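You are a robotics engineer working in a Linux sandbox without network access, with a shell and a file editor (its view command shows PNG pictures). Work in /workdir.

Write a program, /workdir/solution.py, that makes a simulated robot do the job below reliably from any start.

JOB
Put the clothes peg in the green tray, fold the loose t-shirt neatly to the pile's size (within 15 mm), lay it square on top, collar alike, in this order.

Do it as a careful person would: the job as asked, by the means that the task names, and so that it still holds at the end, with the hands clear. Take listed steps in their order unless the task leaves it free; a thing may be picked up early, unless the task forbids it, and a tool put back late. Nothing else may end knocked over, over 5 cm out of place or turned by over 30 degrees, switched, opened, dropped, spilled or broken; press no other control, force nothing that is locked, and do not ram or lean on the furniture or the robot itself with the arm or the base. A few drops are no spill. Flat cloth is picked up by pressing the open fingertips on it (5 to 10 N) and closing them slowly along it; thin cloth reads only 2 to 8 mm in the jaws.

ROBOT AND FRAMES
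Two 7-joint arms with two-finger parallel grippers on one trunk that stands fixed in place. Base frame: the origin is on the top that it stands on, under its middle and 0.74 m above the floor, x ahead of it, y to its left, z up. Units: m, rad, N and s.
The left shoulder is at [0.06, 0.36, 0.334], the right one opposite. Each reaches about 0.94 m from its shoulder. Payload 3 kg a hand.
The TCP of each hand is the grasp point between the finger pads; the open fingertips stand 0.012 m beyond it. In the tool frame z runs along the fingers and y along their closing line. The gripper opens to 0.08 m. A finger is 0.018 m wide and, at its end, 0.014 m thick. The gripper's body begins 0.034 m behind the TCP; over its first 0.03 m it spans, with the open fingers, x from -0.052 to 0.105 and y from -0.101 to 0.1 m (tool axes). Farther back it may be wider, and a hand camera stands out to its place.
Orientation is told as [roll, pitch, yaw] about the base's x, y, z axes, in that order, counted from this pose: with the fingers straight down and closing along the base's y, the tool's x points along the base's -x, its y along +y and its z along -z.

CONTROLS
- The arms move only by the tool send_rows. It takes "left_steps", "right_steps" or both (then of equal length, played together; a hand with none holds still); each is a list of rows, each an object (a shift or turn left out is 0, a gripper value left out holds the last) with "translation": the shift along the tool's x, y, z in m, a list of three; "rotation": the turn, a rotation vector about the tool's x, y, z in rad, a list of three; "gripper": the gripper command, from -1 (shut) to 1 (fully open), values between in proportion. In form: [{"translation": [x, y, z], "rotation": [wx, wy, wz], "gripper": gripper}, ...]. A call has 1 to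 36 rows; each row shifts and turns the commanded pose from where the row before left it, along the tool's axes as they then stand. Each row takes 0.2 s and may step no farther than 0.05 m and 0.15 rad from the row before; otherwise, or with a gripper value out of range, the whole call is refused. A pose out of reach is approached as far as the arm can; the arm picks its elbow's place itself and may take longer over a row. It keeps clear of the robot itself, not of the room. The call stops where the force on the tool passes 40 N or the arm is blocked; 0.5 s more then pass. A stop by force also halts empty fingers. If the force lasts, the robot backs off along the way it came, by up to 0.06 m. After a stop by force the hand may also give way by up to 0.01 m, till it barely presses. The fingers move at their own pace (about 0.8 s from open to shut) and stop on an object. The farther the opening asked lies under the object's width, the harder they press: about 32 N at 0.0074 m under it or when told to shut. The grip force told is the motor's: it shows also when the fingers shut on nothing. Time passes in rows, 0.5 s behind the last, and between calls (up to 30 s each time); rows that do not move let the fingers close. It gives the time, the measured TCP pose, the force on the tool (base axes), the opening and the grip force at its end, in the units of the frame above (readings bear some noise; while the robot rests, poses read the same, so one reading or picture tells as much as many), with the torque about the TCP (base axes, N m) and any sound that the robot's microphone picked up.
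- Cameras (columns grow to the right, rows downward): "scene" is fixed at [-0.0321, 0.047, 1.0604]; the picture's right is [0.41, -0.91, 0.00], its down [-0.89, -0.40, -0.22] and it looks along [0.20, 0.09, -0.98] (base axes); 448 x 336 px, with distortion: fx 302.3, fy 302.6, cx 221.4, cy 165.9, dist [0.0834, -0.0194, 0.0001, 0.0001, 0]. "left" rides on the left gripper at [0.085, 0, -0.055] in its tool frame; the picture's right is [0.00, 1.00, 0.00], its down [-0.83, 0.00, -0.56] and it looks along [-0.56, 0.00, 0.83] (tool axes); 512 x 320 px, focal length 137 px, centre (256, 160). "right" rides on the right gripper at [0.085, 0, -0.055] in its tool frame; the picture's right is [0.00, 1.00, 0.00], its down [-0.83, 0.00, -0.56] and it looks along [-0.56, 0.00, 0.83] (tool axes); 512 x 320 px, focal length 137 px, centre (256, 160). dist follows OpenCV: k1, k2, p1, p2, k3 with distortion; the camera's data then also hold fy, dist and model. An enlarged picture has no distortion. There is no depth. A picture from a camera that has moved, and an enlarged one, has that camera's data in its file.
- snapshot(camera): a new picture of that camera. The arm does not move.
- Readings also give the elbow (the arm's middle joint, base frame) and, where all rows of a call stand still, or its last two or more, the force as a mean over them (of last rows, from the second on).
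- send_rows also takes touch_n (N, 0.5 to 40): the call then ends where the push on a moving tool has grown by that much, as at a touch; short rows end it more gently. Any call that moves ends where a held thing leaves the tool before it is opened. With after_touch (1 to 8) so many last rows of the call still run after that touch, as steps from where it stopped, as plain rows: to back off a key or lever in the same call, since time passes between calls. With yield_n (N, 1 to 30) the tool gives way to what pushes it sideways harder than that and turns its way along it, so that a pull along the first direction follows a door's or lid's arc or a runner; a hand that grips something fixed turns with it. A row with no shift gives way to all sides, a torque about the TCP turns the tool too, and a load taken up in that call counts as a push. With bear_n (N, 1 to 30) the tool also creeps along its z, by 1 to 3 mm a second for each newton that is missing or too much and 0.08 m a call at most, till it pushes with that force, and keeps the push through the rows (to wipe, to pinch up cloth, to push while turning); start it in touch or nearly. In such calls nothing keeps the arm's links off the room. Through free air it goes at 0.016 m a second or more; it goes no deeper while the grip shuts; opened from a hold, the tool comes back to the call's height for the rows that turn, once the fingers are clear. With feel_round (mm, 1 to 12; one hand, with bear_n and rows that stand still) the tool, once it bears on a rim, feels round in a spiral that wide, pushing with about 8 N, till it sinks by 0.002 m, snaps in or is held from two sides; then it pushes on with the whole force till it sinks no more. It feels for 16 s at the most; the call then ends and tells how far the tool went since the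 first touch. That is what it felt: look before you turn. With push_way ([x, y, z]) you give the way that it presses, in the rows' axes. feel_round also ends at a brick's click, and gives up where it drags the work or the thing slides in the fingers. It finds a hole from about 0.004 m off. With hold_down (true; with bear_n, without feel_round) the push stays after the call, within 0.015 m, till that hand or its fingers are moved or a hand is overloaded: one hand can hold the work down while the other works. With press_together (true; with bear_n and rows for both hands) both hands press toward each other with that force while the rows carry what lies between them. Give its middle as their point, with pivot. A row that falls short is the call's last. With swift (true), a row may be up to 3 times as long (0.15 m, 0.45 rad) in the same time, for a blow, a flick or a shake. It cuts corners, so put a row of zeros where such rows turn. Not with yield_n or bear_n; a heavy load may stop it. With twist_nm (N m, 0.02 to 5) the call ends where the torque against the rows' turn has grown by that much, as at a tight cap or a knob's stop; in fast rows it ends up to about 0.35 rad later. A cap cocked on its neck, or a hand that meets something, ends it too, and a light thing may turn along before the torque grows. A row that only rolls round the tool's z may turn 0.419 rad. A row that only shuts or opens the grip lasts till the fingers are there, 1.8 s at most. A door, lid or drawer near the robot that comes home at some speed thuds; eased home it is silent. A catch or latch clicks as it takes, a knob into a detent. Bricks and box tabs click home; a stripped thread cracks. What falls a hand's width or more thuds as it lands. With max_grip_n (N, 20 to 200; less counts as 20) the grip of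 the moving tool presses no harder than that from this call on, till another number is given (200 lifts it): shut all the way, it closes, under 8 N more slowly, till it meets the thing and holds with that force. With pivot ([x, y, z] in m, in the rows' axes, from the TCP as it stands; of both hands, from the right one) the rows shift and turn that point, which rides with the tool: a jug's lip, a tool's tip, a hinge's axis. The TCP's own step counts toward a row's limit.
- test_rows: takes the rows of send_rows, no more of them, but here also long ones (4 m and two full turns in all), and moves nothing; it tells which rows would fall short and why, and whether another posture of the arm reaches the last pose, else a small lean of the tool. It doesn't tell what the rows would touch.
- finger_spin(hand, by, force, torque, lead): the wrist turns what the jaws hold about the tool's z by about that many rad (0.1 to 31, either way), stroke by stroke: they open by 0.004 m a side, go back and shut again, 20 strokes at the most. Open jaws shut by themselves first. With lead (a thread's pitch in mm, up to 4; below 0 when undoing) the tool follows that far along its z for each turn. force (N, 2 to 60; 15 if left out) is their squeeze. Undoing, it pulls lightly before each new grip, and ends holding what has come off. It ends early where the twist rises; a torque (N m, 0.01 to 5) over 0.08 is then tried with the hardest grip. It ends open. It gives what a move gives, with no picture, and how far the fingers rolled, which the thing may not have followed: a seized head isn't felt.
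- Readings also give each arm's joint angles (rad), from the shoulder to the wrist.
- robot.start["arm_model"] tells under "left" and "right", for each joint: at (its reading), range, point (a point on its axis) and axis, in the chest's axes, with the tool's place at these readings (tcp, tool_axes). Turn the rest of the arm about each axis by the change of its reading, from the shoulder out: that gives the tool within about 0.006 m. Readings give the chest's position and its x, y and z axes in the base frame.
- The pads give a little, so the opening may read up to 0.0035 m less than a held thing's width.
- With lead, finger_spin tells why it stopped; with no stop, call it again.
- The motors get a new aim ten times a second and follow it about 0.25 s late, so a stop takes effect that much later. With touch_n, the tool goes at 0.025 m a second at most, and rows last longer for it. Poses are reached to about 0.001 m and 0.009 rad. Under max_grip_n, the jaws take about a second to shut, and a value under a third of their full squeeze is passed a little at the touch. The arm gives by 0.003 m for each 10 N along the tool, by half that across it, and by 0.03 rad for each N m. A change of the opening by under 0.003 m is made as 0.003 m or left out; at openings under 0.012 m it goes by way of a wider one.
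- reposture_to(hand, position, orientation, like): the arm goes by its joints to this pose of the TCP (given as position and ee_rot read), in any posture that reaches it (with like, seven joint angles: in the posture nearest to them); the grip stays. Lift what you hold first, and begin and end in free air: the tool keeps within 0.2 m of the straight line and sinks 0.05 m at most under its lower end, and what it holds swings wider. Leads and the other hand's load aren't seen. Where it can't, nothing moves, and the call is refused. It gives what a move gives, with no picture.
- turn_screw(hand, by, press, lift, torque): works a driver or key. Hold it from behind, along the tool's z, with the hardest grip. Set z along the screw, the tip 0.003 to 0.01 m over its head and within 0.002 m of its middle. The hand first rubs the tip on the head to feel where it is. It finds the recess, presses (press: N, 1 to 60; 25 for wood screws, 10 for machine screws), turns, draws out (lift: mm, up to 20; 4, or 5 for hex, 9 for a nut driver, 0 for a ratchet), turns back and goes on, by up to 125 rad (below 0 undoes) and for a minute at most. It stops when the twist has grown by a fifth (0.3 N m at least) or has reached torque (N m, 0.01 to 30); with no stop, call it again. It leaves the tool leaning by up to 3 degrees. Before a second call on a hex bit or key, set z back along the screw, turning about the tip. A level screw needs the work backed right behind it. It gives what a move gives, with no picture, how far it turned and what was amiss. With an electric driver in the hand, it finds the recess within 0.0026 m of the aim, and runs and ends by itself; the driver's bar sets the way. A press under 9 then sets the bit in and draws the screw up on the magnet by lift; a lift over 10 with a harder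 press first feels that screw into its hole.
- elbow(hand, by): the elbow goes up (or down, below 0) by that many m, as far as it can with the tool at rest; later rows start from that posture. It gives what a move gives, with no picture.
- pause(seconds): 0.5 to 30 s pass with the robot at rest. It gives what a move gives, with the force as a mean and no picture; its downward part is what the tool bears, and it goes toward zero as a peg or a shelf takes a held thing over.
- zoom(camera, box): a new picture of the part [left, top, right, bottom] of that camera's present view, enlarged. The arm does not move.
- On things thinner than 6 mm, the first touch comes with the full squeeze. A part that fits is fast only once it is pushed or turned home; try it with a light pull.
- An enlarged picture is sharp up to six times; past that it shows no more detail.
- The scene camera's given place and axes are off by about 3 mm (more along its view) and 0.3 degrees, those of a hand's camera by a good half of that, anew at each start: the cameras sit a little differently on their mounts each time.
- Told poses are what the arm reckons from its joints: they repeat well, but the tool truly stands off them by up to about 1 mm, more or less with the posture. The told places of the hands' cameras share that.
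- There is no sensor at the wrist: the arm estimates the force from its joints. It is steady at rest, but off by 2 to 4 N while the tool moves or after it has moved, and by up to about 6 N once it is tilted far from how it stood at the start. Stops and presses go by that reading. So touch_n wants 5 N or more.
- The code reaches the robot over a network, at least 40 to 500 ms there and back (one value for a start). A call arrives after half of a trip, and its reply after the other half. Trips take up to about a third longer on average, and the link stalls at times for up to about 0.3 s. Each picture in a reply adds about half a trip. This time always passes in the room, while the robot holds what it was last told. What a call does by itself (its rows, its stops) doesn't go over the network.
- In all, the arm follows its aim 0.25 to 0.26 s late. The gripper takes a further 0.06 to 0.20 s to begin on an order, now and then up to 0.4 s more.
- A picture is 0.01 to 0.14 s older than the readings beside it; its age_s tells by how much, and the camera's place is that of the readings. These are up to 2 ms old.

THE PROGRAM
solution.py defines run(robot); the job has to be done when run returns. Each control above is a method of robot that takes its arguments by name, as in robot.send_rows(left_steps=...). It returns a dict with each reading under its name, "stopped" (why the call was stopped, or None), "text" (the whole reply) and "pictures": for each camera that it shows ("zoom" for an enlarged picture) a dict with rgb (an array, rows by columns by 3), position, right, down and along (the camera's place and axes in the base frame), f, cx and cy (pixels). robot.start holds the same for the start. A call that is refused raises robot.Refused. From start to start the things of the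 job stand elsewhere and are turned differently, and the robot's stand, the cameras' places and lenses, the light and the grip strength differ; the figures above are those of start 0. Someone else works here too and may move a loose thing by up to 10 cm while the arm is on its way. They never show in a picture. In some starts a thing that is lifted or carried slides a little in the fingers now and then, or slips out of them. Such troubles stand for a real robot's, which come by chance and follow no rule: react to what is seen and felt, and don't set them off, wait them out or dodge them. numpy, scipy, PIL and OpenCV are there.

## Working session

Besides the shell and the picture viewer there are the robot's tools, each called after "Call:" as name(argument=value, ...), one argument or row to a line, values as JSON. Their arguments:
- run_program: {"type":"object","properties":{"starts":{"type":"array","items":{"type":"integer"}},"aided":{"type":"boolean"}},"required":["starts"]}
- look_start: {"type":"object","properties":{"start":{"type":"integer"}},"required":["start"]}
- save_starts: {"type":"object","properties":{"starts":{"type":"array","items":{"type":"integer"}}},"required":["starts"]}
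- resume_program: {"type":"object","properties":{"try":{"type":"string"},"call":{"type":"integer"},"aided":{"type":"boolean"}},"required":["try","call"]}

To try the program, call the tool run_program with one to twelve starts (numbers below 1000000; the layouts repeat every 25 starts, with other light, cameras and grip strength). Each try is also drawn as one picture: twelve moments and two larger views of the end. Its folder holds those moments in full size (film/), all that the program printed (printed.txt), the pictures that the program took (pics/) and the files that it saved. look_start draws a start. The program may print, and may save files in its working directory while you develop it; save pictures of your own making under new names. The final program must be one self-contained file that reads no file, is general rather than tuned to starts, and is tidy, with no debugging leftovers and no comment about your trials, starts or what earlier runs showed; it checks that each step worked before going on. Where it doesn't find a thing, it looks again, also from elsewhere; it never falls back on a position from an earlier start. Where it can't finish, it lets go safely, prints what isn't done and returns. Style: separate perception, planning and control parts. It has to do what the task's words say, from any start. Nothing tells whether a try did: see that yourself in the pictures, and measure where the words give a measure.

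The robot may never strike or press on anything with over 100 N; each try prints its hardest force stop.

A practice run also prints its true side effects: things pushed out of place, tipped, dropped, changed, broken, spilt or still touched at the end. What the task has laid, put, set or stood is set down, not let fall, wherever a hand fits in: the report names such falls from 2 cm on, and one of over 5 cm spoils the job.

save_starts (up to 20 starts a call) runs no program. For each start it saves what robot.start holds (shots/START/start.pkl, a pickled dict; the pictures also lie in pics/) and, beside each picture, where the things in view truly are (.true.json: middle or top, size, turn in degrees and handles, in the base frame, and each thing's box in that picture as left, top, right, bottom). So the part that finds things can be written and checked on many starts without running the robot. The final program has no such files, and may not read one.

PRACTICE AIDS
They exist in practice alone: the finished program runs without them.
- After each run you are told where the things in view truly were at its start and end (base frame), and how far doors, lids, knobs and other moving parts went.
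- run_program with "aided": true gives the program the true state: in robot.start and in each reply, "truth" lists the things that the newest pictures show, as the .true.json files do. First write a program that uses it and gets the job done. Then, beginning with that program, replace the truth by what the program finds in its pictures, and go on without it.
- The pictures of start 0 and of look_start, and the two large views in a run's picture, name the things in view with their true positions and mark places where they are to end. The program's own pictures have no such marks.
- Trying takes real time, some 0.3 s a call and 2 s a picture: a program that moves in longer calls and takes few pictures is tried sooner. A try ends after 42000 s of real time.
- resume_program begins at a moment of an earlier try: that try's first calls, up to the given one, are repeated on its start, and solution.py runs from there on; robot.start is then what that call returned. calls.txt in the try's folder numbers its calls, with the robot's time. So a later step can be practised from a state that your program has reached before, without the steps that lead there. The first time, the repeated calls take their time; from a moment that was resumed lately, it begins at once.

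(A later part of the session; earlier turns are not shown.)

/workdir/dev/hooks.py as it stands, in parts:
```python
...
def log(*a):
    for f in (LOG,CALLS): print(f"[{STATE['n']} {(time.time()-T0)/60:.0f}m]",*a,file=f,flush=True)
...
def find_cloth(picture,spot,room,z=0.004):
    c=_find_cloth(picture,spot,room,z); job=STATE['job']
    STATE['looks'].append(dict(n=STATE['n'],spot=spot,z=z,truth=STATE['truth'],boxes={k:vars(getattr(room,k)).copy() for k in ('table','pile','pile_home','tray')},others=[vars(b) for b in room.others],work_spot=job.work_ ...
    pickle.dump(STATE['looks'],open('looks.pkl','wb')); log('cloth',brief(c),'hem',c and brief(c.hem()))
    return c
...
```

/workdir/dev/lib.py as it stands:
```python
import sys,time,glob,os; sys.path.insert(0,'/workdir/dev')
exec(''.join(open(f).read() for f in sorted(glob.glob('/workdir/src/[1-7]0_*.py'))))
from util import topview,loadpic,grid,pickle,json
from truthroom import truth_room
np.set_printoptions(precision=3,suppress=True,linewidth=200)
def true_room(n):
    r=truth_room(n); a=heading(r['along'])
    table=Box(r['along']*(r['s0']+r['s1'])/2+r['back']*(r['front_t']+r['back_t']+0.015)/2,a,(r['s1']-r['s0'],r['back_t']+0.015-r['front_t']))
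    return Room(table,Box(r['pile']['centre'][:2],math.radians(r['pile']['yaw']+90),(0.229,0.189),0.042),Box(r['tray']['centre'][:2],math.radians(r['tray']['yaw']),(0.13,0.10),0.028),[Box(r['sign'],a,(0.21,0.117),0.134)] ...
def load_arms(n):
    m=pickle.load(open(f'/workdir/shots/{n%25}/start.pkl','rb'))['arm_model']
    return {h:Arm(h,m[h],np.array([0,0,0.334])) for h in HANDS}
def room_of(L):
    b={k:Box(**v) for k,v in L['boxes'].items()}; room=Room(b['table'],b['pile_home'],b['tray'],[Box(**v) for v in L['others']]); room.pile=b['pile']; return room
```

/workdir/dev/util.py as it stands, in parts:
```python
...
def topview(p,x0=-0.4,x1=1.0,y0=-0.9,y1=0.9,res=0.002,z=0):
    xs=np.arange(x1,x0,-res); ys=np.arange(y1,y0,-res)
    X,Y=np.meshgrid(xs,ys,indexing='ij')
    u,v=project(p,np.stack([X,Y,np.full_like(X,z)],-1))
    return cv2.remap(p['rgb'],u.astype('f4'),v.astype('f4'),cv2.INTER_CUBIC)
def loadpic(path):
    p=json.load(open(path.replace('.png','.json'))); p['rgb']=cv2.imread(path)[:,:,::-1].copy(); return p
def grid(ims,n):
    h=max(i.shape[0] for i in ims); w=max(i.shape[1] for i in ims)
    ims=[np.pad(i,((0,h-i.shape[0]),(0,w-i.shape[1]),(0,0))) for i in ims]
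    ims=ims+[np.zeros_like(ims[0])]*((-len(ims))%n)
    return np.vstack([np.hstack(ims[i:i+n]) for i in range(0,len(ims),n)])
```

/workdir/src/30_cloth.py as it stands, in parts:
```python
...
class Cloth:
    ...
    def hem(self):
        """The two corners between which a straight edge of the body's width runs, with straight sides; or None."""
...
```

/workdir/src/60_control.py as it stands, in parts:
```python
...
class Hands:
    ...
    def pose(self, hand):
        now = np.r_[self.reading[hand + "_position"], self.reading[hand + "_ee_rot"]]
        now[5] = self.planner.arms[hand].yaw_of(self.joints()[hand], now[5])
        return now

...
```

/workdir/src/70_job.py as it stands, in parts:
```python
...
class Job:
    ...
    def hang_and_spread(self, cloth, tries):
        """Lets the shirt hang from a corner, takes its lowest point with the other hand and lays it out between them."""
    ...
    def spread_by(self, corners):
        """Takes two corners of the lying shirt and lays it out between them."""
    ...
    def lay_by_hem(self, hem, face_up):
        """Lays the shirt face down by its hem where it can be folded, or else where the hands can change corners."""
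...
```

```bash
cd /workdir/runs && cat > ../dev/lg.sh <<'E'
# compact log: sh lg.sh dir [from-line-pattern]
grep -v 'peg_in\|slide_pile\|set_down\|carry_peg\|peg_is_in_tray True' $1/log.txt | awk '{k=$0; sub(/^\[[0-9]+ [0-9]+m\] /,"",k); if(k==p){c++} else {if(c)print "   x"c+1; c=0; print} p=k}' | sed 's/it found no way there; nothing moved//; s/the commanded pose.*//; s/,whole True//; s/ hem None//; s/cloth Cloth/C/; s/> hang_and_spread.*/> HANG/; s/> lay_by_hem.*/> HEM/; s/> spread_by.*/> SPREAD/; s/< hang_and_spread.*//; s/left/L/g; s/right/R/g; s/  */ /g; s/0\././g' | tr -d "'" | grep -v '^\[[0-9]* [0-9]*m\] *$' | cut -c1-${W:-140}
E
for s in 0 6; do echo == $s; sh ../dev/lg.sh 031_start$s | tail -n +5; done
```

```text
== 0
[37 1m] STOPPED send_rows stopped in row 5 (L hand): the force on the tool changed by as much as was asked; 
[48 1m] C([.271 .147],area .031,print False)
[48 1m] < parking_spot [.622 .312]
[48 1m] choose [.059] 1 {L: ([.452, .146], [.536, .23])}
[48 1m] reposture_to REFUSED 
[57 2m] < see_pile Box([.618 .302],130,[.23 .187])
[61 2m] C([.271 .147],area .031,print False)
[61 2m] > HANG
[61 2m] choose [.032] 1 {R: ([.232, .052], [.175, .014])}
[66 4m] shut {R: .0018}
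[70 7m] C([.227 .063],area .037,print False,whole False)
[70 7m] choose [.027] 1 {L: ([.322, .148], [.322, .148])}
[74 10m] shut {L: .0018}
[84 14m] C([.281 .008],area .086,print True) hem ([ .462 -.037],[.342 .203])
[84 14m] > HEM
[84 14m] choose [.014] 1 {L: ([.341, .183], [.083, .137]), R: ([.446, -.026], [.246, -.095])}
[89 16m] shut {L: .0032, R: .0025}
[94 21m] < lay_by_hem laid
[100 21m] C([.28 .094],area .114,print False) hem ([ .217 -.131],[ .472 -.013])
[100 21m] flat? False Shape(Box([ .323 -.076],97,[. .])) neck [.344 .031] sides [.144 .204 .155 .143 .137 .136]
[100 21m] > HEM
[100 21m] choose [.008] 1 {L: ([.228, -.114], [.083, .137]), R: ([.452, -.011], [.246, -.095])}
[105 24m] shut {L: .0077, R: .0025}
[110 32m] < lay_by_hem laid
[116 32m] C([.259 .12 ],area .116,print False) hem ([.032 .121],[ .21 -.129])
[116 32m] flat? False Shape(Box([ .122 -.008],45,[. .])) neck [ .389 -. ] sides [.155 .148 .157 .154 .154 .186]
[116 32m] > HEM
[116 32m] choose [.005, -.007, .003, -.11, -.095, -.104] 6 {L: ([.05, .113], [.083, .137]), R: ([.208, -.109], [.246, -.095])}
[121 35m] shut {L: .0057, R: .0025}
[125 36m] shut {L: .0043}
[130 39m] < lay_by_hem laid
[136 39m] C([.253 .131],area .115,print False) hem ([.031 .125],[ .217 -.123])
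[136 39m] flat? False Shape(Box([ .126 -.006],48,[. .])) neck [.389 . ] sides [.156 .153 .157 .15 .147 .177]
[136 39m] > HEM
[136 40m] choose [-.005, -.003, -.01, -.088, -.131, -.083] 6 {L: ([.049, .117], [.098, .106]), R: ([.215, -.103], [.28, -.112])}
[141 41m] shut {L: .0027, R: .002}
[146 45m] < lay_by_hem laid
[152 45m] C([.309 .117],area .115,print False) hem ([.08 .104],[ .273 -.137])
[152 45m] flat? False Shape(Box([ .183 -.014],46,[. .])) neck [.384 . ] sides [.155 .152 .166 .15 .145 .168]
[152 45m] > HANG
[152 45m] choose [.028] 1 {R: ([.274, -.119], [.175, .014])}
[157 46m] shut {R: .0022}
[161 48m] C([.276 .11 ],area .050,print False,whole False)
[161 48m] choose [.02] 1 {L: ([.419, .26], [.419, .26])}
[165 50m] shut {L: .0035}
[175 54m] C([.389 .05 ],area .093,print False)
[175 54m] > SPREAD
[175 54m] choose [.018] 1 {L: ([.608, .11], [.594, .103]), R: ([.231, .087], [.27, -.169])}
[180 56m] shut {L: .0022, R: .0025}
[185 60m] < spread_by True
[191 60m] C([.338 .048],area .107,print True) hem ([.108 .091],[ .277 -.173])
[191 60m] > HEM
[191 60m] choose [-.111, -.026, -.122, -.076, -.117, -.008] 6 {L: ([.126, .082], [.068, .139]), R: ([.276, -.153], [.325, .259])}
[196 63m] shut {L: .0027, R: .0063}
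[201 71m] < lay_by_hem laid
[205 73m] STOPPED reposture_to stopped (L hand): the force on the tool passed its limit at 43 N (the readings are from after the stop); 
[209 74m] C([.258 .091],area .108,print False) hem ([.043 .169],[ .204 -.128])
[209 74m] flat? False Shape(Box([.125 .034],23,[. .])) neck [.288 .007] sides [.188 .194 .06 .186 .204 .067]
[209 74m] > HEM
[209 74m] choose [.004, -.003, .003, -.109, -.118, -.124] 6 {L: ([.06, .159], [.083, .137]), R: ([.205, -.108], [.246, -.095])}
[214 77m] shut {L: .0025, R: .0032}
[219 83m] < lay_by_hem laid
[225 83m] C([.306 .118],area .117,print False) hem ([.311 .328],[.064 .145])
[225 83m] flat? False Shape(Box([.155 .243],-34,[. .])) neck [ .395 -.001] sides [.133 .141 .164 .143 .161 .197]
[225 83m] > HEM
[225 83m] choose [.002, -.012, .001, -.019, -.014, -.016] 6 {L: ([.303, .31], [.083, .137]), R: ([.083, .147], [.246, -.095])}
[225 83m] reposture_to REFUSED 
 x12
[236 83m] ! lay_by_hem the arms found no free way
[238 83m] reposture_to REFUSED 
[242 83m] C([.307 .119],area .117,print False) hem ([.314 .33 ],[.065 .148])
[242 83m] > HEM
[242 83m] choose [-.013, -.004, -.008, -.028, -.022, -.019] 6 {L: ([.306, .312], [.098, .106]), R: ([.084, .15], [.28, -.112])}
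[243 84m] reposture_to REFUSED 
 x12
[255 84m] ! lay_by_hem the arms found no free way
[261 84m] C([.307 .119],area .117,print False) hem ([.313 .331],[.065 .147])
[261 84m] > HANG
[261 84m] choose [.019] 1 {R: ([.083, .149], [.175, .014])}
[262 84m] reposture_to REFUSED 
 x12
[273 84m] ! hang_and_spread the arms found no free way
[275 84m] reposture_to REFUSED 
[279 84m] C([.307 .118],area .117,print False) hem ([.313 .331],[.065 .147])
[279 84m] > HEM
[279 84m] choose [.001, .004, .004, -.1, -.009, -.011] 6 {L: ([.306, .312], [.098, .106]), R: ([.085, .149], [.28, -.112])}
[284 86m] shut {L: .0032, R: .0025}
[289 92m] < lay_by_hem laid
[295 92m] C([.279 .111],area .117,print False) hem ([.051 .09 ],[ .253 -.136])
[295 92m] flat? False Shape(Box([ .153 -.026],49,[. .])) neck [.395 .001] sides [.153 .148 .158 .154 .156 .186]
[295 92m] > HEM
[295 92m] choose [-.001, .005, -.006, -.108, -.12, -.096] 6 {L: ([.07, .084], [.098, .106]), R: ([.25, -.116], [.28, -.112])}
[300 93m] shut {L: .0075, R: .0027}
[305 96m] < lay_by_hem laid
[311 97m] C([.316 .112],area .119,print False) hem ([.08 .104],[ .259 -.139])
[311 97m] flat? False Shape(Box([ .176 -.014],42,[. .])) neck [.396 . ] sides [.154 .155 .164 .153 .15 .17 ]
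[311 97m] > HEM
[311 97m] choose [-.011, .002, .004, -.098, -.119, -.09] 6 {L: ([.098, .096], [.069, .143]), R: ([.257, -.12], [.211, -.103])}
[316 98m] shut {L: .003, R: .002}
[321 101m] < lay_by_hem laid
[327 101m] C([.26 .124],area .122,print False) hem ([.024 .143],[ .177 -.121])
[327 101m] flat? False Shape(Box([.104 .013],36,[. .])) neck [.4 .001] sides [.155 .15 .17 .157 .155 .175]
[327 101m] > HEM
[327 101m] choose [-.012, -.001, -.002, -.108, -.12, -.088] 6 {L: ([.041, .134], [.098, .106]), R: ([.177, -.101], [.28, -.112])}
[332 104m] shut {L: .0065, R: .003}
[337 108m] < lay_by_hem laid
[337 108m] ! lay_flat the t-shirt could not be laid flat
[337 108m] ! fold_shirt the t-shirt could not be laid flat
[337 108m] GAVE UP the t-shirt could not be laid flat
[341 108m] END
== 6
[48 2m] < parking_spot [.634 .401]
[48 2m] choose [.046] 1 {L: ([.383, .146], [.552, .315])}
[57 2m] < see_pile Box([.628 .395],137,[.231 .187])
[61 2m] C([.267 .077],area .032,print False)
[61 2m] > HANG
[61 2m] choose [.031] 1 {R: ([.277, -.027], [.174, .055])}
[66 4m] shut {R: .0019}
[70 8m] C([.195 .112],area .035,print False,whole False)
[70 8m] choose [.008] 1 {L: ([.234, .219], [.234, .219])}
[74 10m] shut {L: .0019}
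[85 16m] C([.385 .069],area .073,print True)
[85 16m] > SPREAD
[85 16m] choose [.03] 1 {L: ([.333, .21], [.587, .163]), R: ([.357, -.097], [.359, -.108])}
[90 19m] shut {L: .0, R: .007}
[94 23m] shut {L: .0029}
[99 28m] < spread_by True
[105 29m] C([.402 .064],area .052,print False)
[105 29m] > HANG
[105 29m] choose [.03] 1 {R: ([.572, .14], [.174, .055])}
[110 31m] shut {R: .0025}
[114 34m] C([.259 .173],area .048,print False,whole False)
[114 34m] choose [.027] 1 {L: ([.417, .352], [.417, .352])}
[118 36m] shut {L: .0029}
[129 38m] C([.364 .103],area .099,print False)
[129 38m] > SPREAD
[129 38m] choose [.022] 1 {L: ([.616, .19], [.617, .2]), R: ([.15, .121], [.328, -.144])}
[134 41m] shut {L: .0037, R: .0019}
[139 45m] < spread_by True
[145 45m] C([.358 .129],area .106,print False) hem ([.329 .341],[.146 .139])
[145 45m] > HEM
[145 45m] choose [.01] 1 {L: ([.325, .322], [.125, .124]), R: ([.165, .145], [.326, -.077])}
[150 46m] shut {L: .0016, R: .0018}
[155 50m] < lay_by_hem laid
[161 50m] C([.359 .153],area .138,print True) hem ([.106 .112],[ .313 -.109])
[161 50m] > HEM
[161 50m] choose [-.114, -.105, -.088, -.003, -.009, .003] 6 {L: ([.125, .107], [.07, .119]), R: ([.309, -.09], [.302, .282])}
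[166 51m] shut {L: .0025, R: .0025}
[171 57m] < lay_by_hem laid
[173 58m] reposture_to REFUSED 
[178 58m] C([.285 .083],area .140,print False) hem ([.3 .352],[.042 .18 ])
[178 58m] flat? True Shape(Box([.173 .265],-56,[. .])) neck [ .434 -. ] sides [.156 .156 .18 .156 .157 .228]
[178 58m] < lay_flat Shape(Box([.173 .265],-56,[. .]))
[178 58m] choose [-.001, .01] 2 {L: ([.481, .104], [.353, .018]), R: ([.301, .334], [.214, .276])}
[184 63m] shut {L: .0046, R: .0025}
[195 66m] C([.255 .064],area .111,print False)
[195 66m] choose FAILED [-.019, -.017]
[195 66m] ! fold_shirt there is no room for the arms to make a move
[195 66m] GAVE UP there is no room for the arms to make a move
[197 66m] END
```

```bash
cd /workdir/dev && cat util.py | head -40; ls ../runs/031_start0/pics | head -50 | tr '\n' ' '; python - <<'E'
import pickle
L=pickle.load(open('/workdir/runs/031_start0/looks.pkl','rb')); print([(l['n'],l['stage']) for l in L]); print(L[3]['truth']); print(L[3]['others'])
E
```

```text
import pickle, numpy as np, cv2, json
def project(p, P):
    P=np.asarray(P,float)
    d=P-np.asarray(p['position'])
    z=d@np.asarray(p['along']); x=d@np.asarray(p['right'])/z; y=d@np.asarray(p['down'])/z
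    if p.get('dist') is not None:
        k1,k2,p1,p2,k3=p['dist']; r2=x*x+y*y; s=1+k1*r2+k2*r2*r2+k3*r2**3
        x,y=x*s+2*p1*x*y+p2*(r2+2*x*x), y*s+p1*(r2+2*y*y)+2*p2*x*y
        z=np.where(r2>2.0,-1,z)
    u=p['cx']+p['f']*x; v=p['cy']+p.get('fy',p['f'])*y
    return np.where(z>0,u,-1e4),np.where(z>0,v,-1e4)
def topview(p,x0=-0.4,x1=1.0,y0=-0.9,y1=0.9,res=0.002,z=0):
    xs=np.arange(x1,x0,-res); ys=np.arange(y1,y0,-res)
    X,Y=np.meshgrid(xs,ys,indexing='ij')
    u,v=project(p,np.stack([X,Y,np.full_like(X,z)],-1))
    return cv2.remap(p['rgb'],u.astype('f4'),v.astype('f4'),cv2.INTER_CUBIC)
def loadpic(path):
    p=json.load(open(path.replace('.png','.json'))); p['rgb']=cv2.imread(path)[:,:,::-1].copy(); return p
def grid(ims,n):
    h=max(i.shape[0] for i in ims); w=max(i.shape[1] for i in ims)
    ims=[np.pad(i,((0,h-i.shape[0]),(0,w-i.shape[1]),(0,0))) for i in ims]
    ims=ims+[np.zeros_like(ims[0])]*((-len(ims))%n)
    return np.vstack([np.hstack(ims[i:i+n]) for i in range(0,len(ims),n)])
000_left.json 000_left.png 000_right.json 000_right.png 000_scene.json 000_scene.png 002_left.json 002_left.png 003_right.json 003_right.png 006_left.json 006_left.png 007_right.json 007_right.png 010_left.json 010_left.png 011_right.json 011_right.png 018_left.json 018_left.png 019_zoom.json 019_zoom.png 023_right.json 023_right.png 024_zoom.json 024_zoom.png 027_left.json 027_left.png 029_zoom.json 029_zoom.png 031_left.json 031_left.png 032_zoom.json 032_zoom.png 036_left.json 036_left.png 037_zoom.json 037_zoom.png 044_left.json 044_left.png 045_zoom.json 045_zoom.png 055_left.json 055_left.png 056_zoom.json 056_zoom.png 060_right.json 060_right.png 061_zoom.json 061_zoom.png [(48, 'make_room'), (61, 'lay_flat'), (70, 'g'), (84, 'lay_flat'), (100, 'lay_flat'), (116, 'lay_flat'),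 (136, 'lay_flat'), (152, 'lay_flat'), (161, 'g'), (175, 'lay_flat'), (191, 'lay_flat'), (209, 'lay_flat'), (225, 'lay_flat'), (242, 'lay_flat'), (261, 'lay_flat'), (279, 'lay_flat'), (295, 'lay_flat'), (311, 'lay_flat'), (327, 'lay_flat')]
{'name': 'orange t-shirt', 'centre': [0.291, -0.007, 0.01], 'corners': [[0.259, -0.159, 0.008], [0.463, -0.041, 0.02], [0.347, 0.202, 0.007], [0.137, 0.073, 0.015]], 'top_z': 0.05, 'own_corners': [[0.348, -0.037, 0.002], [0.398, -0.072, 0.01], [0.336, 0.201, 0.008], [0.217, -0.054, 0.001]], 'lies_open': 0.56, 'neck': [0.151, 0.099, 0.01]}
[{'centre': array([0.295 , 0.6875]), 'angle': 0.7853981633974483, 'size': array([0.30223611, 0.17495689]), 'height': 0.15}]
```

```bash
cd /workdir/runs; ls 031_start0/pics | grep png | tr '\n' ' '; echo; grep -n 'zoom' 031_start0/calls.txt | cut -d: -f2 | cut -d' ' -f1 | tr '\n' ' '; echo; grep '^#.*zoom' 031_start0/calllog.txt | cut -d' ' -f1 | tr '\n' ' '
```

```text
000_left.png 000_right.png 000_scene.png 002_left.png 003_right.png 006_left.png 007_right.png 010_left.png 011_right.png 018_left.png 019_zoom.png 023_right.png 024_zoom.png 027_left.png 029_zoom.png 031_left.png 032_zoom.png 036_left.png 037_zoom.png 044_left.png 045_zoom.png 055_left.png 056_zoom.png 060_right.png 061_zoom.png 073_left.png 074_zoom.png 078_right.png 079_zoom.png 089_left.png 090_zoom.png 106_left.png 107_zoom.png 125_left.png 126_zoom.png 145_left.png 146_zoom.png 168_left.png 169_zoom.png 186_left.png 187_zoom.png 196_left.png 198_zoom.png 212_left.png 213_zoom.png 230_left.png 231_zoom.png 250_left.png 251_zoom.png 268_left.png 269_zoom.png 299_left.png 300_zoom.png 331_left.png 332_zoom.png 363_left.png 364_zoom.png 381_left.png 382_zoom.png 398_left.png 399_zoom.png 415_left.png 416_zoom.png 
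14 18 22 25 29 35 44 48 57 61 70 84 100 116 136 152 161 175 191 209 225 242 261 279 295 311 327 
#14 #18 #22 #25 #29 #35 #44 #48 #57 #61 #70 #84 #100 #116 #136 #152 #161 #175 #191 #209 #225 #242 #261 #279 #295 #311 #327 
```

```bash
cd /workdir/dev && cat >> lib.py <<'E'
def looks_of(d):
    """looks with their pictures"""
    zs=[int(l.split()[0][1:]) for l in open(d+'/calllog.txt') if l.startswith('#') and l.split()[1]=='zoom']
    pics=dict(zip(zs,sorted(glob.glob(d+'/pics/*_zoom.png'),key=lambda f:int(os.path.basename(f).split('_')[0]))))
    return [(L,pics[L['n']]) for L in pickle.load(open(d+'/looks.pkl','rb')) if L['n'] in pics]
def tile(L,f,half=0.33,N=220,mark=None,centre=None,text=''):
    p=loadpic(f); c=find_cloth(p,L['spot'],room_of(L),L['z']); cx,cy=centre if centre is not None else c.centre; res=2*half/N
    im=np.ascontiguousarray(topview(p,cx-half,cx+half,cy-half,cy+half,res,L['z'])[:N,:N,::-1]); px=lambda q:(int((cy+half-q[1])/res),int((cx+half-q[0])/res))
    t=L['truth']
    if t:
        for q,col in zip(t['own_corners']+[t['neck']],[(255,0,0)]*2+[(0,160,0)]*2+[(255,0,255)]): cv2.circle(im,px(q),3,col,-1)
    if mark: mark(im,px,c)
    cv2.putText(im,f"{f.split('start')[1].split('/')[0]}:{L['n']} {text}",(2,12),0,0.45,(0,0,0),1); return im
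E
cat > sheet.py <<'E'
from lib import *
# sheet.py run starts [stage] : contact sheet of looks
run=sys.argv[1]; stage=sys.argv[3] if len(sys.argv)>3 else 'lay_flat'; ims=[]; N=int(os.environ.get('N',200))
def mark(im,px,c):
    h=c.hem()
    if h: cv2.line(im,px(h[0]),px(h[1]),(0,0,255),1)
for s in sys.argv[2].split(','):
    LL=[(L,f) for L,f in looks_of(f'/workdir/runs/{run}_start{s}') if L['stage'] in stage.split(',')]
    for L,f in LL[int(os.environ.get('A',1)):int(os.environ.get('B',99))]: ims.append(tile(L,f,float(os.environ.get('H',0.33)),N,mark))
cv2.imwrite('a.png',grid(ims,1400//N)); print(len(ims))
E
B=8 python sheet.py 031 0,2,4,6,8,10,11,13
```

```text
36
```

View /workdir/dev/a.png

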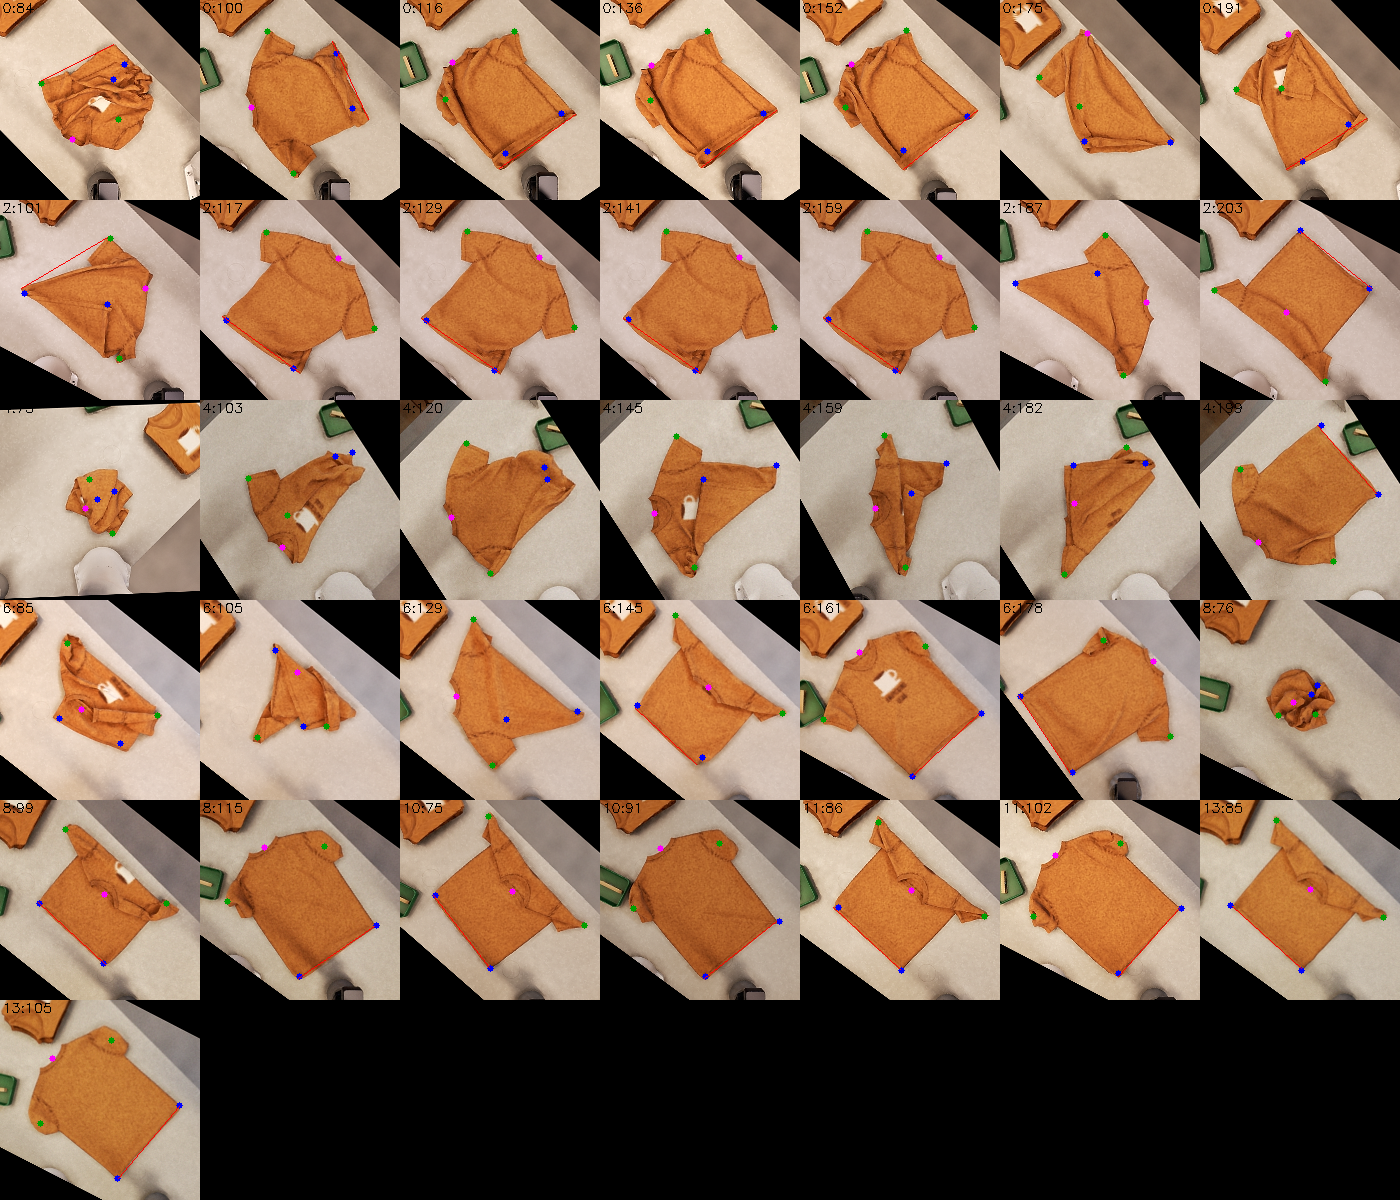

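```bash
cd /workdir/dev && cat > sheet2.py <<'E'
from lib import *
run=sys.argv[1]; ims=[]; N=200
for s in sys.argv[2].split(','):
    for L,f in looks_of(f'/workdir/runs/{run}_start{s}'):
        if L['stage']!='g': continue
        t=L['truth']; z=[round(q[2],2) for q in t['own_corners']]
        ims.append(tile(L,f,0.22,N,None,L['spot'],' '.join(str(int(100*v)) for v in z)+f" n{int(100*t['neck'][2])}"))
cv2.imwrite('a.png',grid(ims,7)); print(len(ims))
E
python sheet2.py 031 0,2,4,6,8,10,11,12,13,14,17
```

```text
20
```

View /workdir/dev/a.png

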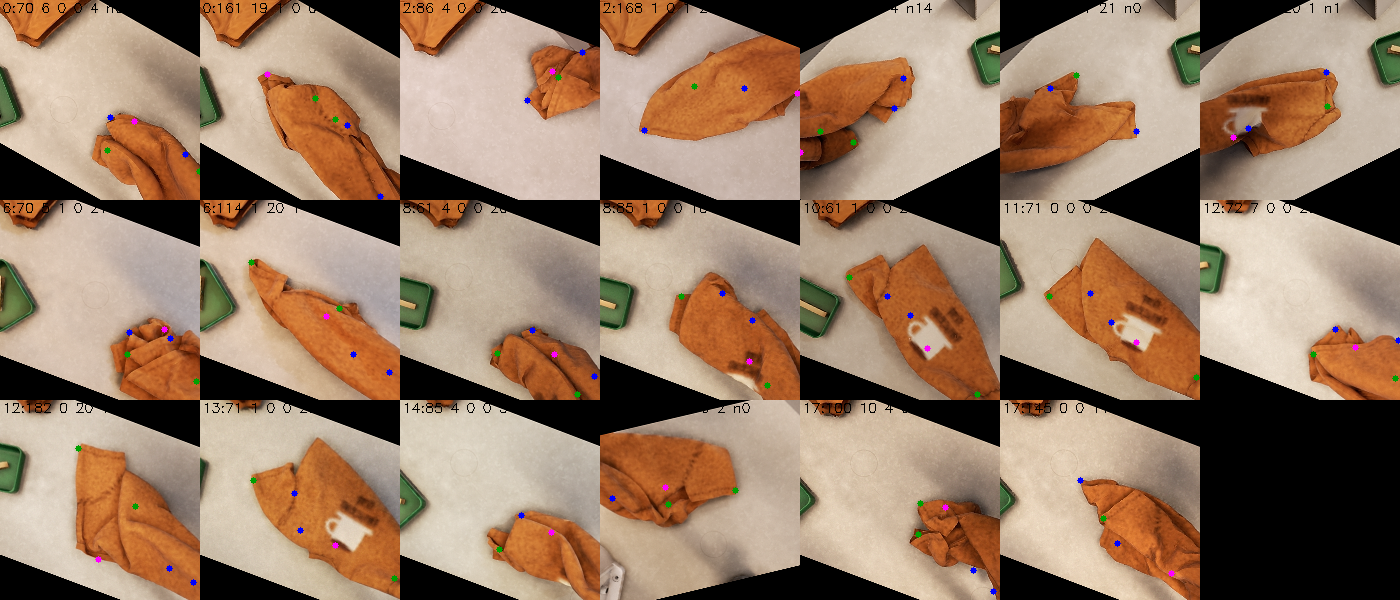

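```bash
cd /workdir/runs; sed -n '/^#53 /,/^#67 /p' 031_start8/calllog.txt | cut -c1-330; sed -n '/^#57 /,/^#61 /p' 031_start10/calllog.txt | cut -c1-330 | grep -v '^#'
```

```text
#53 reposture_to left cpu 0.4 real 2.5s t=96.5
    left p=[0.3524, 0.6613, 0.2997] rot=[0.0, -0.002, 0.798] F=[0.5, -0.4, 0.7] w=0.0281 g=0.2 J=[-0.782, -0.349, -0.019, 2.531, -0.007, 0.958, 0.002]
#54 reposture_to right cpu 0.0 real 2.3s t=99.5
    right p=[0.4024, 0.1006, 0.1296] rot=[-0.018, 0.227, 1.901] F=[1.0, 0.0, -0.4] w=0.0801 g=0.1 J=[0.949, 0.422, 0.024, 2.028, -0.274, 0.833, -0.73]
#55 send_rows 3 cpu 0.0 real 1.2s t=100.8
    right p=[0.4027, 0.1007, 0.0558] rot=[0.0, -0.07, 1.935] F=[-0.5, -0.5, 2.4] w=0.0264 g=0.1 J=[0.742, 0.541, 0.173, 2.14, -0.065, 0.435, -0.991]
#56 send_rows 3 cpu 0.0 real 33.6s t=102.1
    right p=[0.4029, 0.1012, 0.0174] rot=[-0.002, -0.072, 1.935] F=[-2.1, -0.8, 5.7] w=0.0262 g=0.1 J=[0.752, 0.635, 0.157, 2.112, -0.086, 0.365, -0.979]
#57 send_rows 5 cpu 0.0 real 84.5s t=105.0
    right p=[0.4028, 0.1011, 0.0174] rot=[-0.009, -0.072, 1.937] F=[1.0, -0.3, 4.7] w=0.002 g=37.7 J=[0.757, 0.634, 0.152, 2.115, -0.089, 0.358, -0.976]
[57 4m] shut {'right': 0.002}
#58 send_rows 29 cpu 0.0 real 162.6s t=111.6
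    right p=[0.177, 0.0739, 0.22] rot=[0.075, -0.222, 0.904] F=[1.7, -0.9, -1.3] w=0.0019 g=38.1 J=[0.705, -0.234, 0.649, 2.688, 0.279, 0.422, 0.202]
#59 reposture_to left cpu 0.0 real 55.2s t=114.3
    left p=[0.4111, 0.2269, 0.3055] rot=[0.0, 0.25, -0.363] F=[-0.3, -0.7, -0.2] w=0.0281 g=0.0 J=[0.346, -0.344, 0.016, 2.468, 0.005, 1.267, -0.005]
#60 snapshot left cpu 0.0 real 5.1s t=None
#61 zoom left cpu 0.0 real 6.0s t=None
    TRUTH {'name': 'orange t-shirt', 'centre': [0.22, 0.135, 0.07], 'corners': [[0.124, 0.052, 0.158], [0.216, 0.03, 0.042], [0.301, 0.227, 0.021], [0.237, 0.265, 0.006]], 'top_z': 0.217, 'own_corners': [[0.205, 0.033, 0.039], [0.307, 0.171, 0.002], [0.257, 0.246, 0.001], [0.166, 0.072, 0.2]], 'lies_open': 0.18, 'neck': [0.254, 
[61 8m] cloth Cloth([0.215 0.128],area 0.032,print False,whole False) hem None
[61 8m] choose [0.011] 1 {'left': ([0.243, 0.25], [0.243, 0.25])}
#62 reposture_to left cpu 0.2 real 36.2s t=116.6
    left p=[0.242, 0.2506, 0.1295] rot=[-0.208, 0.611, -0.892] F=[-1.3, -0.4, -0.7] w=0.0281 g=0.0 J=[0.463, -0.175, 0.084, 2.873, 0.016, 1.084, -0.298]
#63 send_rows 3 cpu 0.0 real 26.7s t=117.9
    left p=[0.2436, 0.2496, 0.058] rot=[0.003, 0.475, -0.908] F=[-0.8, -0.3, -0.1] w=0.0252 g=0.2 J=[0.459, 0.012, 0.138, 2.974, -0.25, 0.625, -0.073]
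#64 send_rows 3 cpu 0.0 real 34.6s t=119.2
    left p=[0.2425, 0.2496, 0.0197] rot=[-0.002, 0.462, -0.899] F=[-1.3, 0.2, 7.1] w=0.025 g=0.0 J=[0.529, 0.195, 0.03, 2.941, -0.344, 0.469, 0.003]
#65 send_rows 5 cpu 0.0 real 223.6s t=126.2
    left p=[0.2425, 0.2496, 0.0195] rot=[-0.002, 0.466, -0.902] F=[-3.7, -0.3, 8.8] w=0.0054 g=9.8 J=[0.531, 0.199, 0.03, 2.939, -0.347, 0.471, 0.005]
[65 13m] shut {'left': 0.0054}
#66 send_rows 36 cpu 0.9 real 194.8s t=133.1
[66 17m] STOPPED send_rows stopped in row 28 (left hand): the held thing left the tool; the commanded pose is now the measured one
    left p=[0.2983, 0.4286, 0.4005] rot=[-0.879, -0.204, -2.196] F=[-2.3, -0.3, -0.8] w=0.0 g=29.6 J=[0.522, -0.499, -0.412, 2.381, -0.417, 2.105, -2.089]
    right p=[0.049, 0.1306, 0.4029] rot=[0.177, 0.405, 0.991] F=[-1.3, 2.0, 0.3] w=0.0017 g=37.9 J=[0.806, -0.063, 0.632, 1.929, 0.367, 1.564, 0.417]
    TEXT stopped in row 28 (left hand): the held thing left the tool; the commanded pose is now the measured one
[66 17m] ! hang_and_spread what was carried did not get to its place
[66 17m] > set_down  [0.343 0.137]
#67 send_rows 1 cpu 0.0 real 23.7s t=134.4
    right p=[0.4295, 0.0605, 0.018] rot=[0.002, -0.134, 1.704] F=[-1.3, -1.4, 5.7] w=0.0018 g=22.9 J=[0.724, 0.6, 0.117, 2.194, 0.147, 0.271, -1.026]
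[57 4m] shut {'right': 0.0018}
    right p=[0.1753, 0.075, 0.2167] rot=[0.062, -0.398, 0.644] F=[1.4, 0.0, 1.8] w=0.0014 g=22.3 J=[0.789, -0.223, 0.536, 2.751, -0.358, 0.25, 1.011]
    left p=[0.411, 0.227, 0.3051] rot=[0.002, 0.251, -0.363] F=[1.9, 0.0, 0.2] w=0.0284 g=0.0 J=[0.346, -0.342, 0.017, 2.466, 0.003, 1.269, -0.003]
```

```bash
cd /workdir/dev && cat > sheet3.py <<'E'
from lib import *
run=sys.argv[1]; ims=[]; N=280
for s in sys.argv[2].split(','):
    d=f'/workdir/runs/{run}_start{s}'; LL=looks_of(d); i=[k for k,(L,f) in enumerate(LL) if L['stage']=='fold_shirt']
    row=[tile(L,f,h,N) for (L,f),h in zip(LL[i[0]-1:i[-1]+1],(0.3,0.28,0.26,0.17))]
    f=sorted(glob.glob(d+'/pics/*_zoom.png'))[-1]; L=LL[-1][0]; c=L['boxes']['pile_home']['centre']
    row.append(np.ascontiguousarray(topview(loadpic(f),c[0]-.17,c[0]+.17,c[1]-.17,c[1]+.17,.34/N,0.06)[:N,:N,::-1]))
    ims+=row+[row[0]*0]*(5-len(row))
cv2.imwrite('a.png',grid(ims,5))
E
python sheet3.py 031 4,13,14; for s in 4 13 14; do grep TRUTH ../runs/031_start$s/calllog.txt | tail -n 5 | cut -c37-420 | sed 's/own_corners.*lies_open/open/' ; echo; done
```

```text
 'centre': [0.525, -0.009, 0.014], 'corners': [[0.55, 0.127, 0.01], [0.392, -0.017, 0.009], [0.521, -0.139, 0.014], [0.66, 0.046, 0.025]], 'top_z': 0.037, 'open': 0.28, 'neck': [0.62, 0.066, 0.002]}
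 'centre': [0.525, -0.009, 0.014], 'corners': [[0.55, 0.127, 0.01], [0.392, -0.017, 0.009], [0.521, -0.139, 0.014], [0.66, 0.046, 0.025]], 'top_z': 0.037, 'open': 0.28, 'neck': [0.62, 0.066, 0.002]}
 'centre': [0.412, -0.411, 0.06], 'corners': [[0.434, -0.267, 0.04], [0.301, -0.409, 0.065], [0.421, -0.534, 0.065], [0.563, -0.377, 0.05]], 'top_z': 0.097, 'open': 0.28, 'neck': [0.522, -0.342, 0.043]}
 'centre': [0.523, -0.571, 0.06], 'corners': [[0.412, -0.562, 0.064], [0.524, -0.694, 0.065], [0.676, -0.546, 0.05], [0.553, -0.427, 0.039]], 'top_z': 0.096, 'open': 0.28, 'neck': [0.638, -0.508, 0.043]}
 'centre': [0.465, -0.63, 0.06], 'corners': [[0.356, -0.609, 0.063], [0.452, -0.753, 0.065], [0.62, -0.622, 0.05], [0.511, -0.49, 0.039]], 'top_z': 0.096, 'open': 0.28, 'neck': [0.586, -0.58, 0.043]}

 'centre': [0.386, 0.12, 0.007], 'corners': [[0.128, 0.138, 0.002], [0.312, -0.141, 0.005], [0.636, 0.226, 0.012], [0.34, 0.372, 0.005]], 'top_z': 0.029, 'open': 0.74, 'neck': [0.393, 0.111, 0.006]}
 'centre': [0.363, 0.196, 0.005], 'corners': [[0.095, 0.128, 0.01], [0.338, -0.077, 0.003], [0.6, 0.173, 0.016], [0.308, 0.422, 0.014]], 'top_z': 0.03, 'open': 0.95, 'neck': [0.493, 0.343, 0.002]}
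 'centre': [0.385, 0.174, 0.006], 'corners': [[0.15, 0.084, 0.009], [0.332, -0.075, 0.003], [0.597, 0.172, 0.015], [0.43, 0.393, 0.009]], 'top_z': 0.031, 'open': 0.71, 'neck': [0.492, 0.343, 0.002]}
 'centre': [0.361, 0.189, 0.009], 'corners': [[0.155, 0.072, 0.01], [0.283, -0.039, 0.01], [0.541, 0.312, 0.002], [0.43, 0.388, 0.008]], 'top_z': 0.048, 'open': 0.47, 'neck': [0.491, 0.338, 0.002]}
 'centre': [0.263, 0.07, 0.014], 'corners': [[0.134, 0.017, 0.027], [0.244, -0.07, 0.01], [0.39, 0.1, 0.025], [0.26, 0.204, 0.023]], 'top_z': 0.041, 'open': 0.27, 'neck': [0.186, -0.033, 0.002]}

 'centre': [0.397, 0.231, 0.007], 'corners': [[0.345, -0.039, 0.002], [0.622, 0.172, 0.015], [0.407, 0.449, 0.006], [0.136, 0.182, 0.002]], 'top_z': 0.044, 'open': 0.85, 'neck': [0.531, 0.368, 0.002]}
 'centre': [0.354, 0.158, 0.006], 'corners': [[0.288, -0.102, 0.002], [0.572, 0.125, 0.011], [0.34, 0.382, 0.044], [0.089, 0.127, 0.005]], 'top_z': 0.045, 'open': 0.89, 'neck': [0.503, 0.282, 0.002]}
 'centre': [0.375, 0.133, 0.007], 'corners': [[0.289, -0.103, 0.002], [0.572, 0.125, 0.011], [0.46, 0.337, 0.01], [0.134, 0.065, 0.004]], 'top_z': 0.039, 'open': 0.67, 'neck': [0.504, 0.282, 0.002]}
 'centre': [0.361, 0.147, 0.008], 'corners': [[0.256, -0.067, 0.013], [0.548, 0.214, 0.004], [0.459, 0.336, 0.01], [0.136, 0.057, 0.004]], 'top_z': 0.041, 'open': 0.5, 'neck': [0.503, 0.282, 0.002]}
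 'centre': [0.258, 0.048, 0.015], 'corners': [[0.132, 0.032, 0.038], [0.259, -0.069, 0.01], [0.381, 0.051, 0.011], [0.269, 0.187, 0.012]], 'top_z': 0.058, 'open': 0.26, 'neck': [0.181, -0.016, 0.003]}
```

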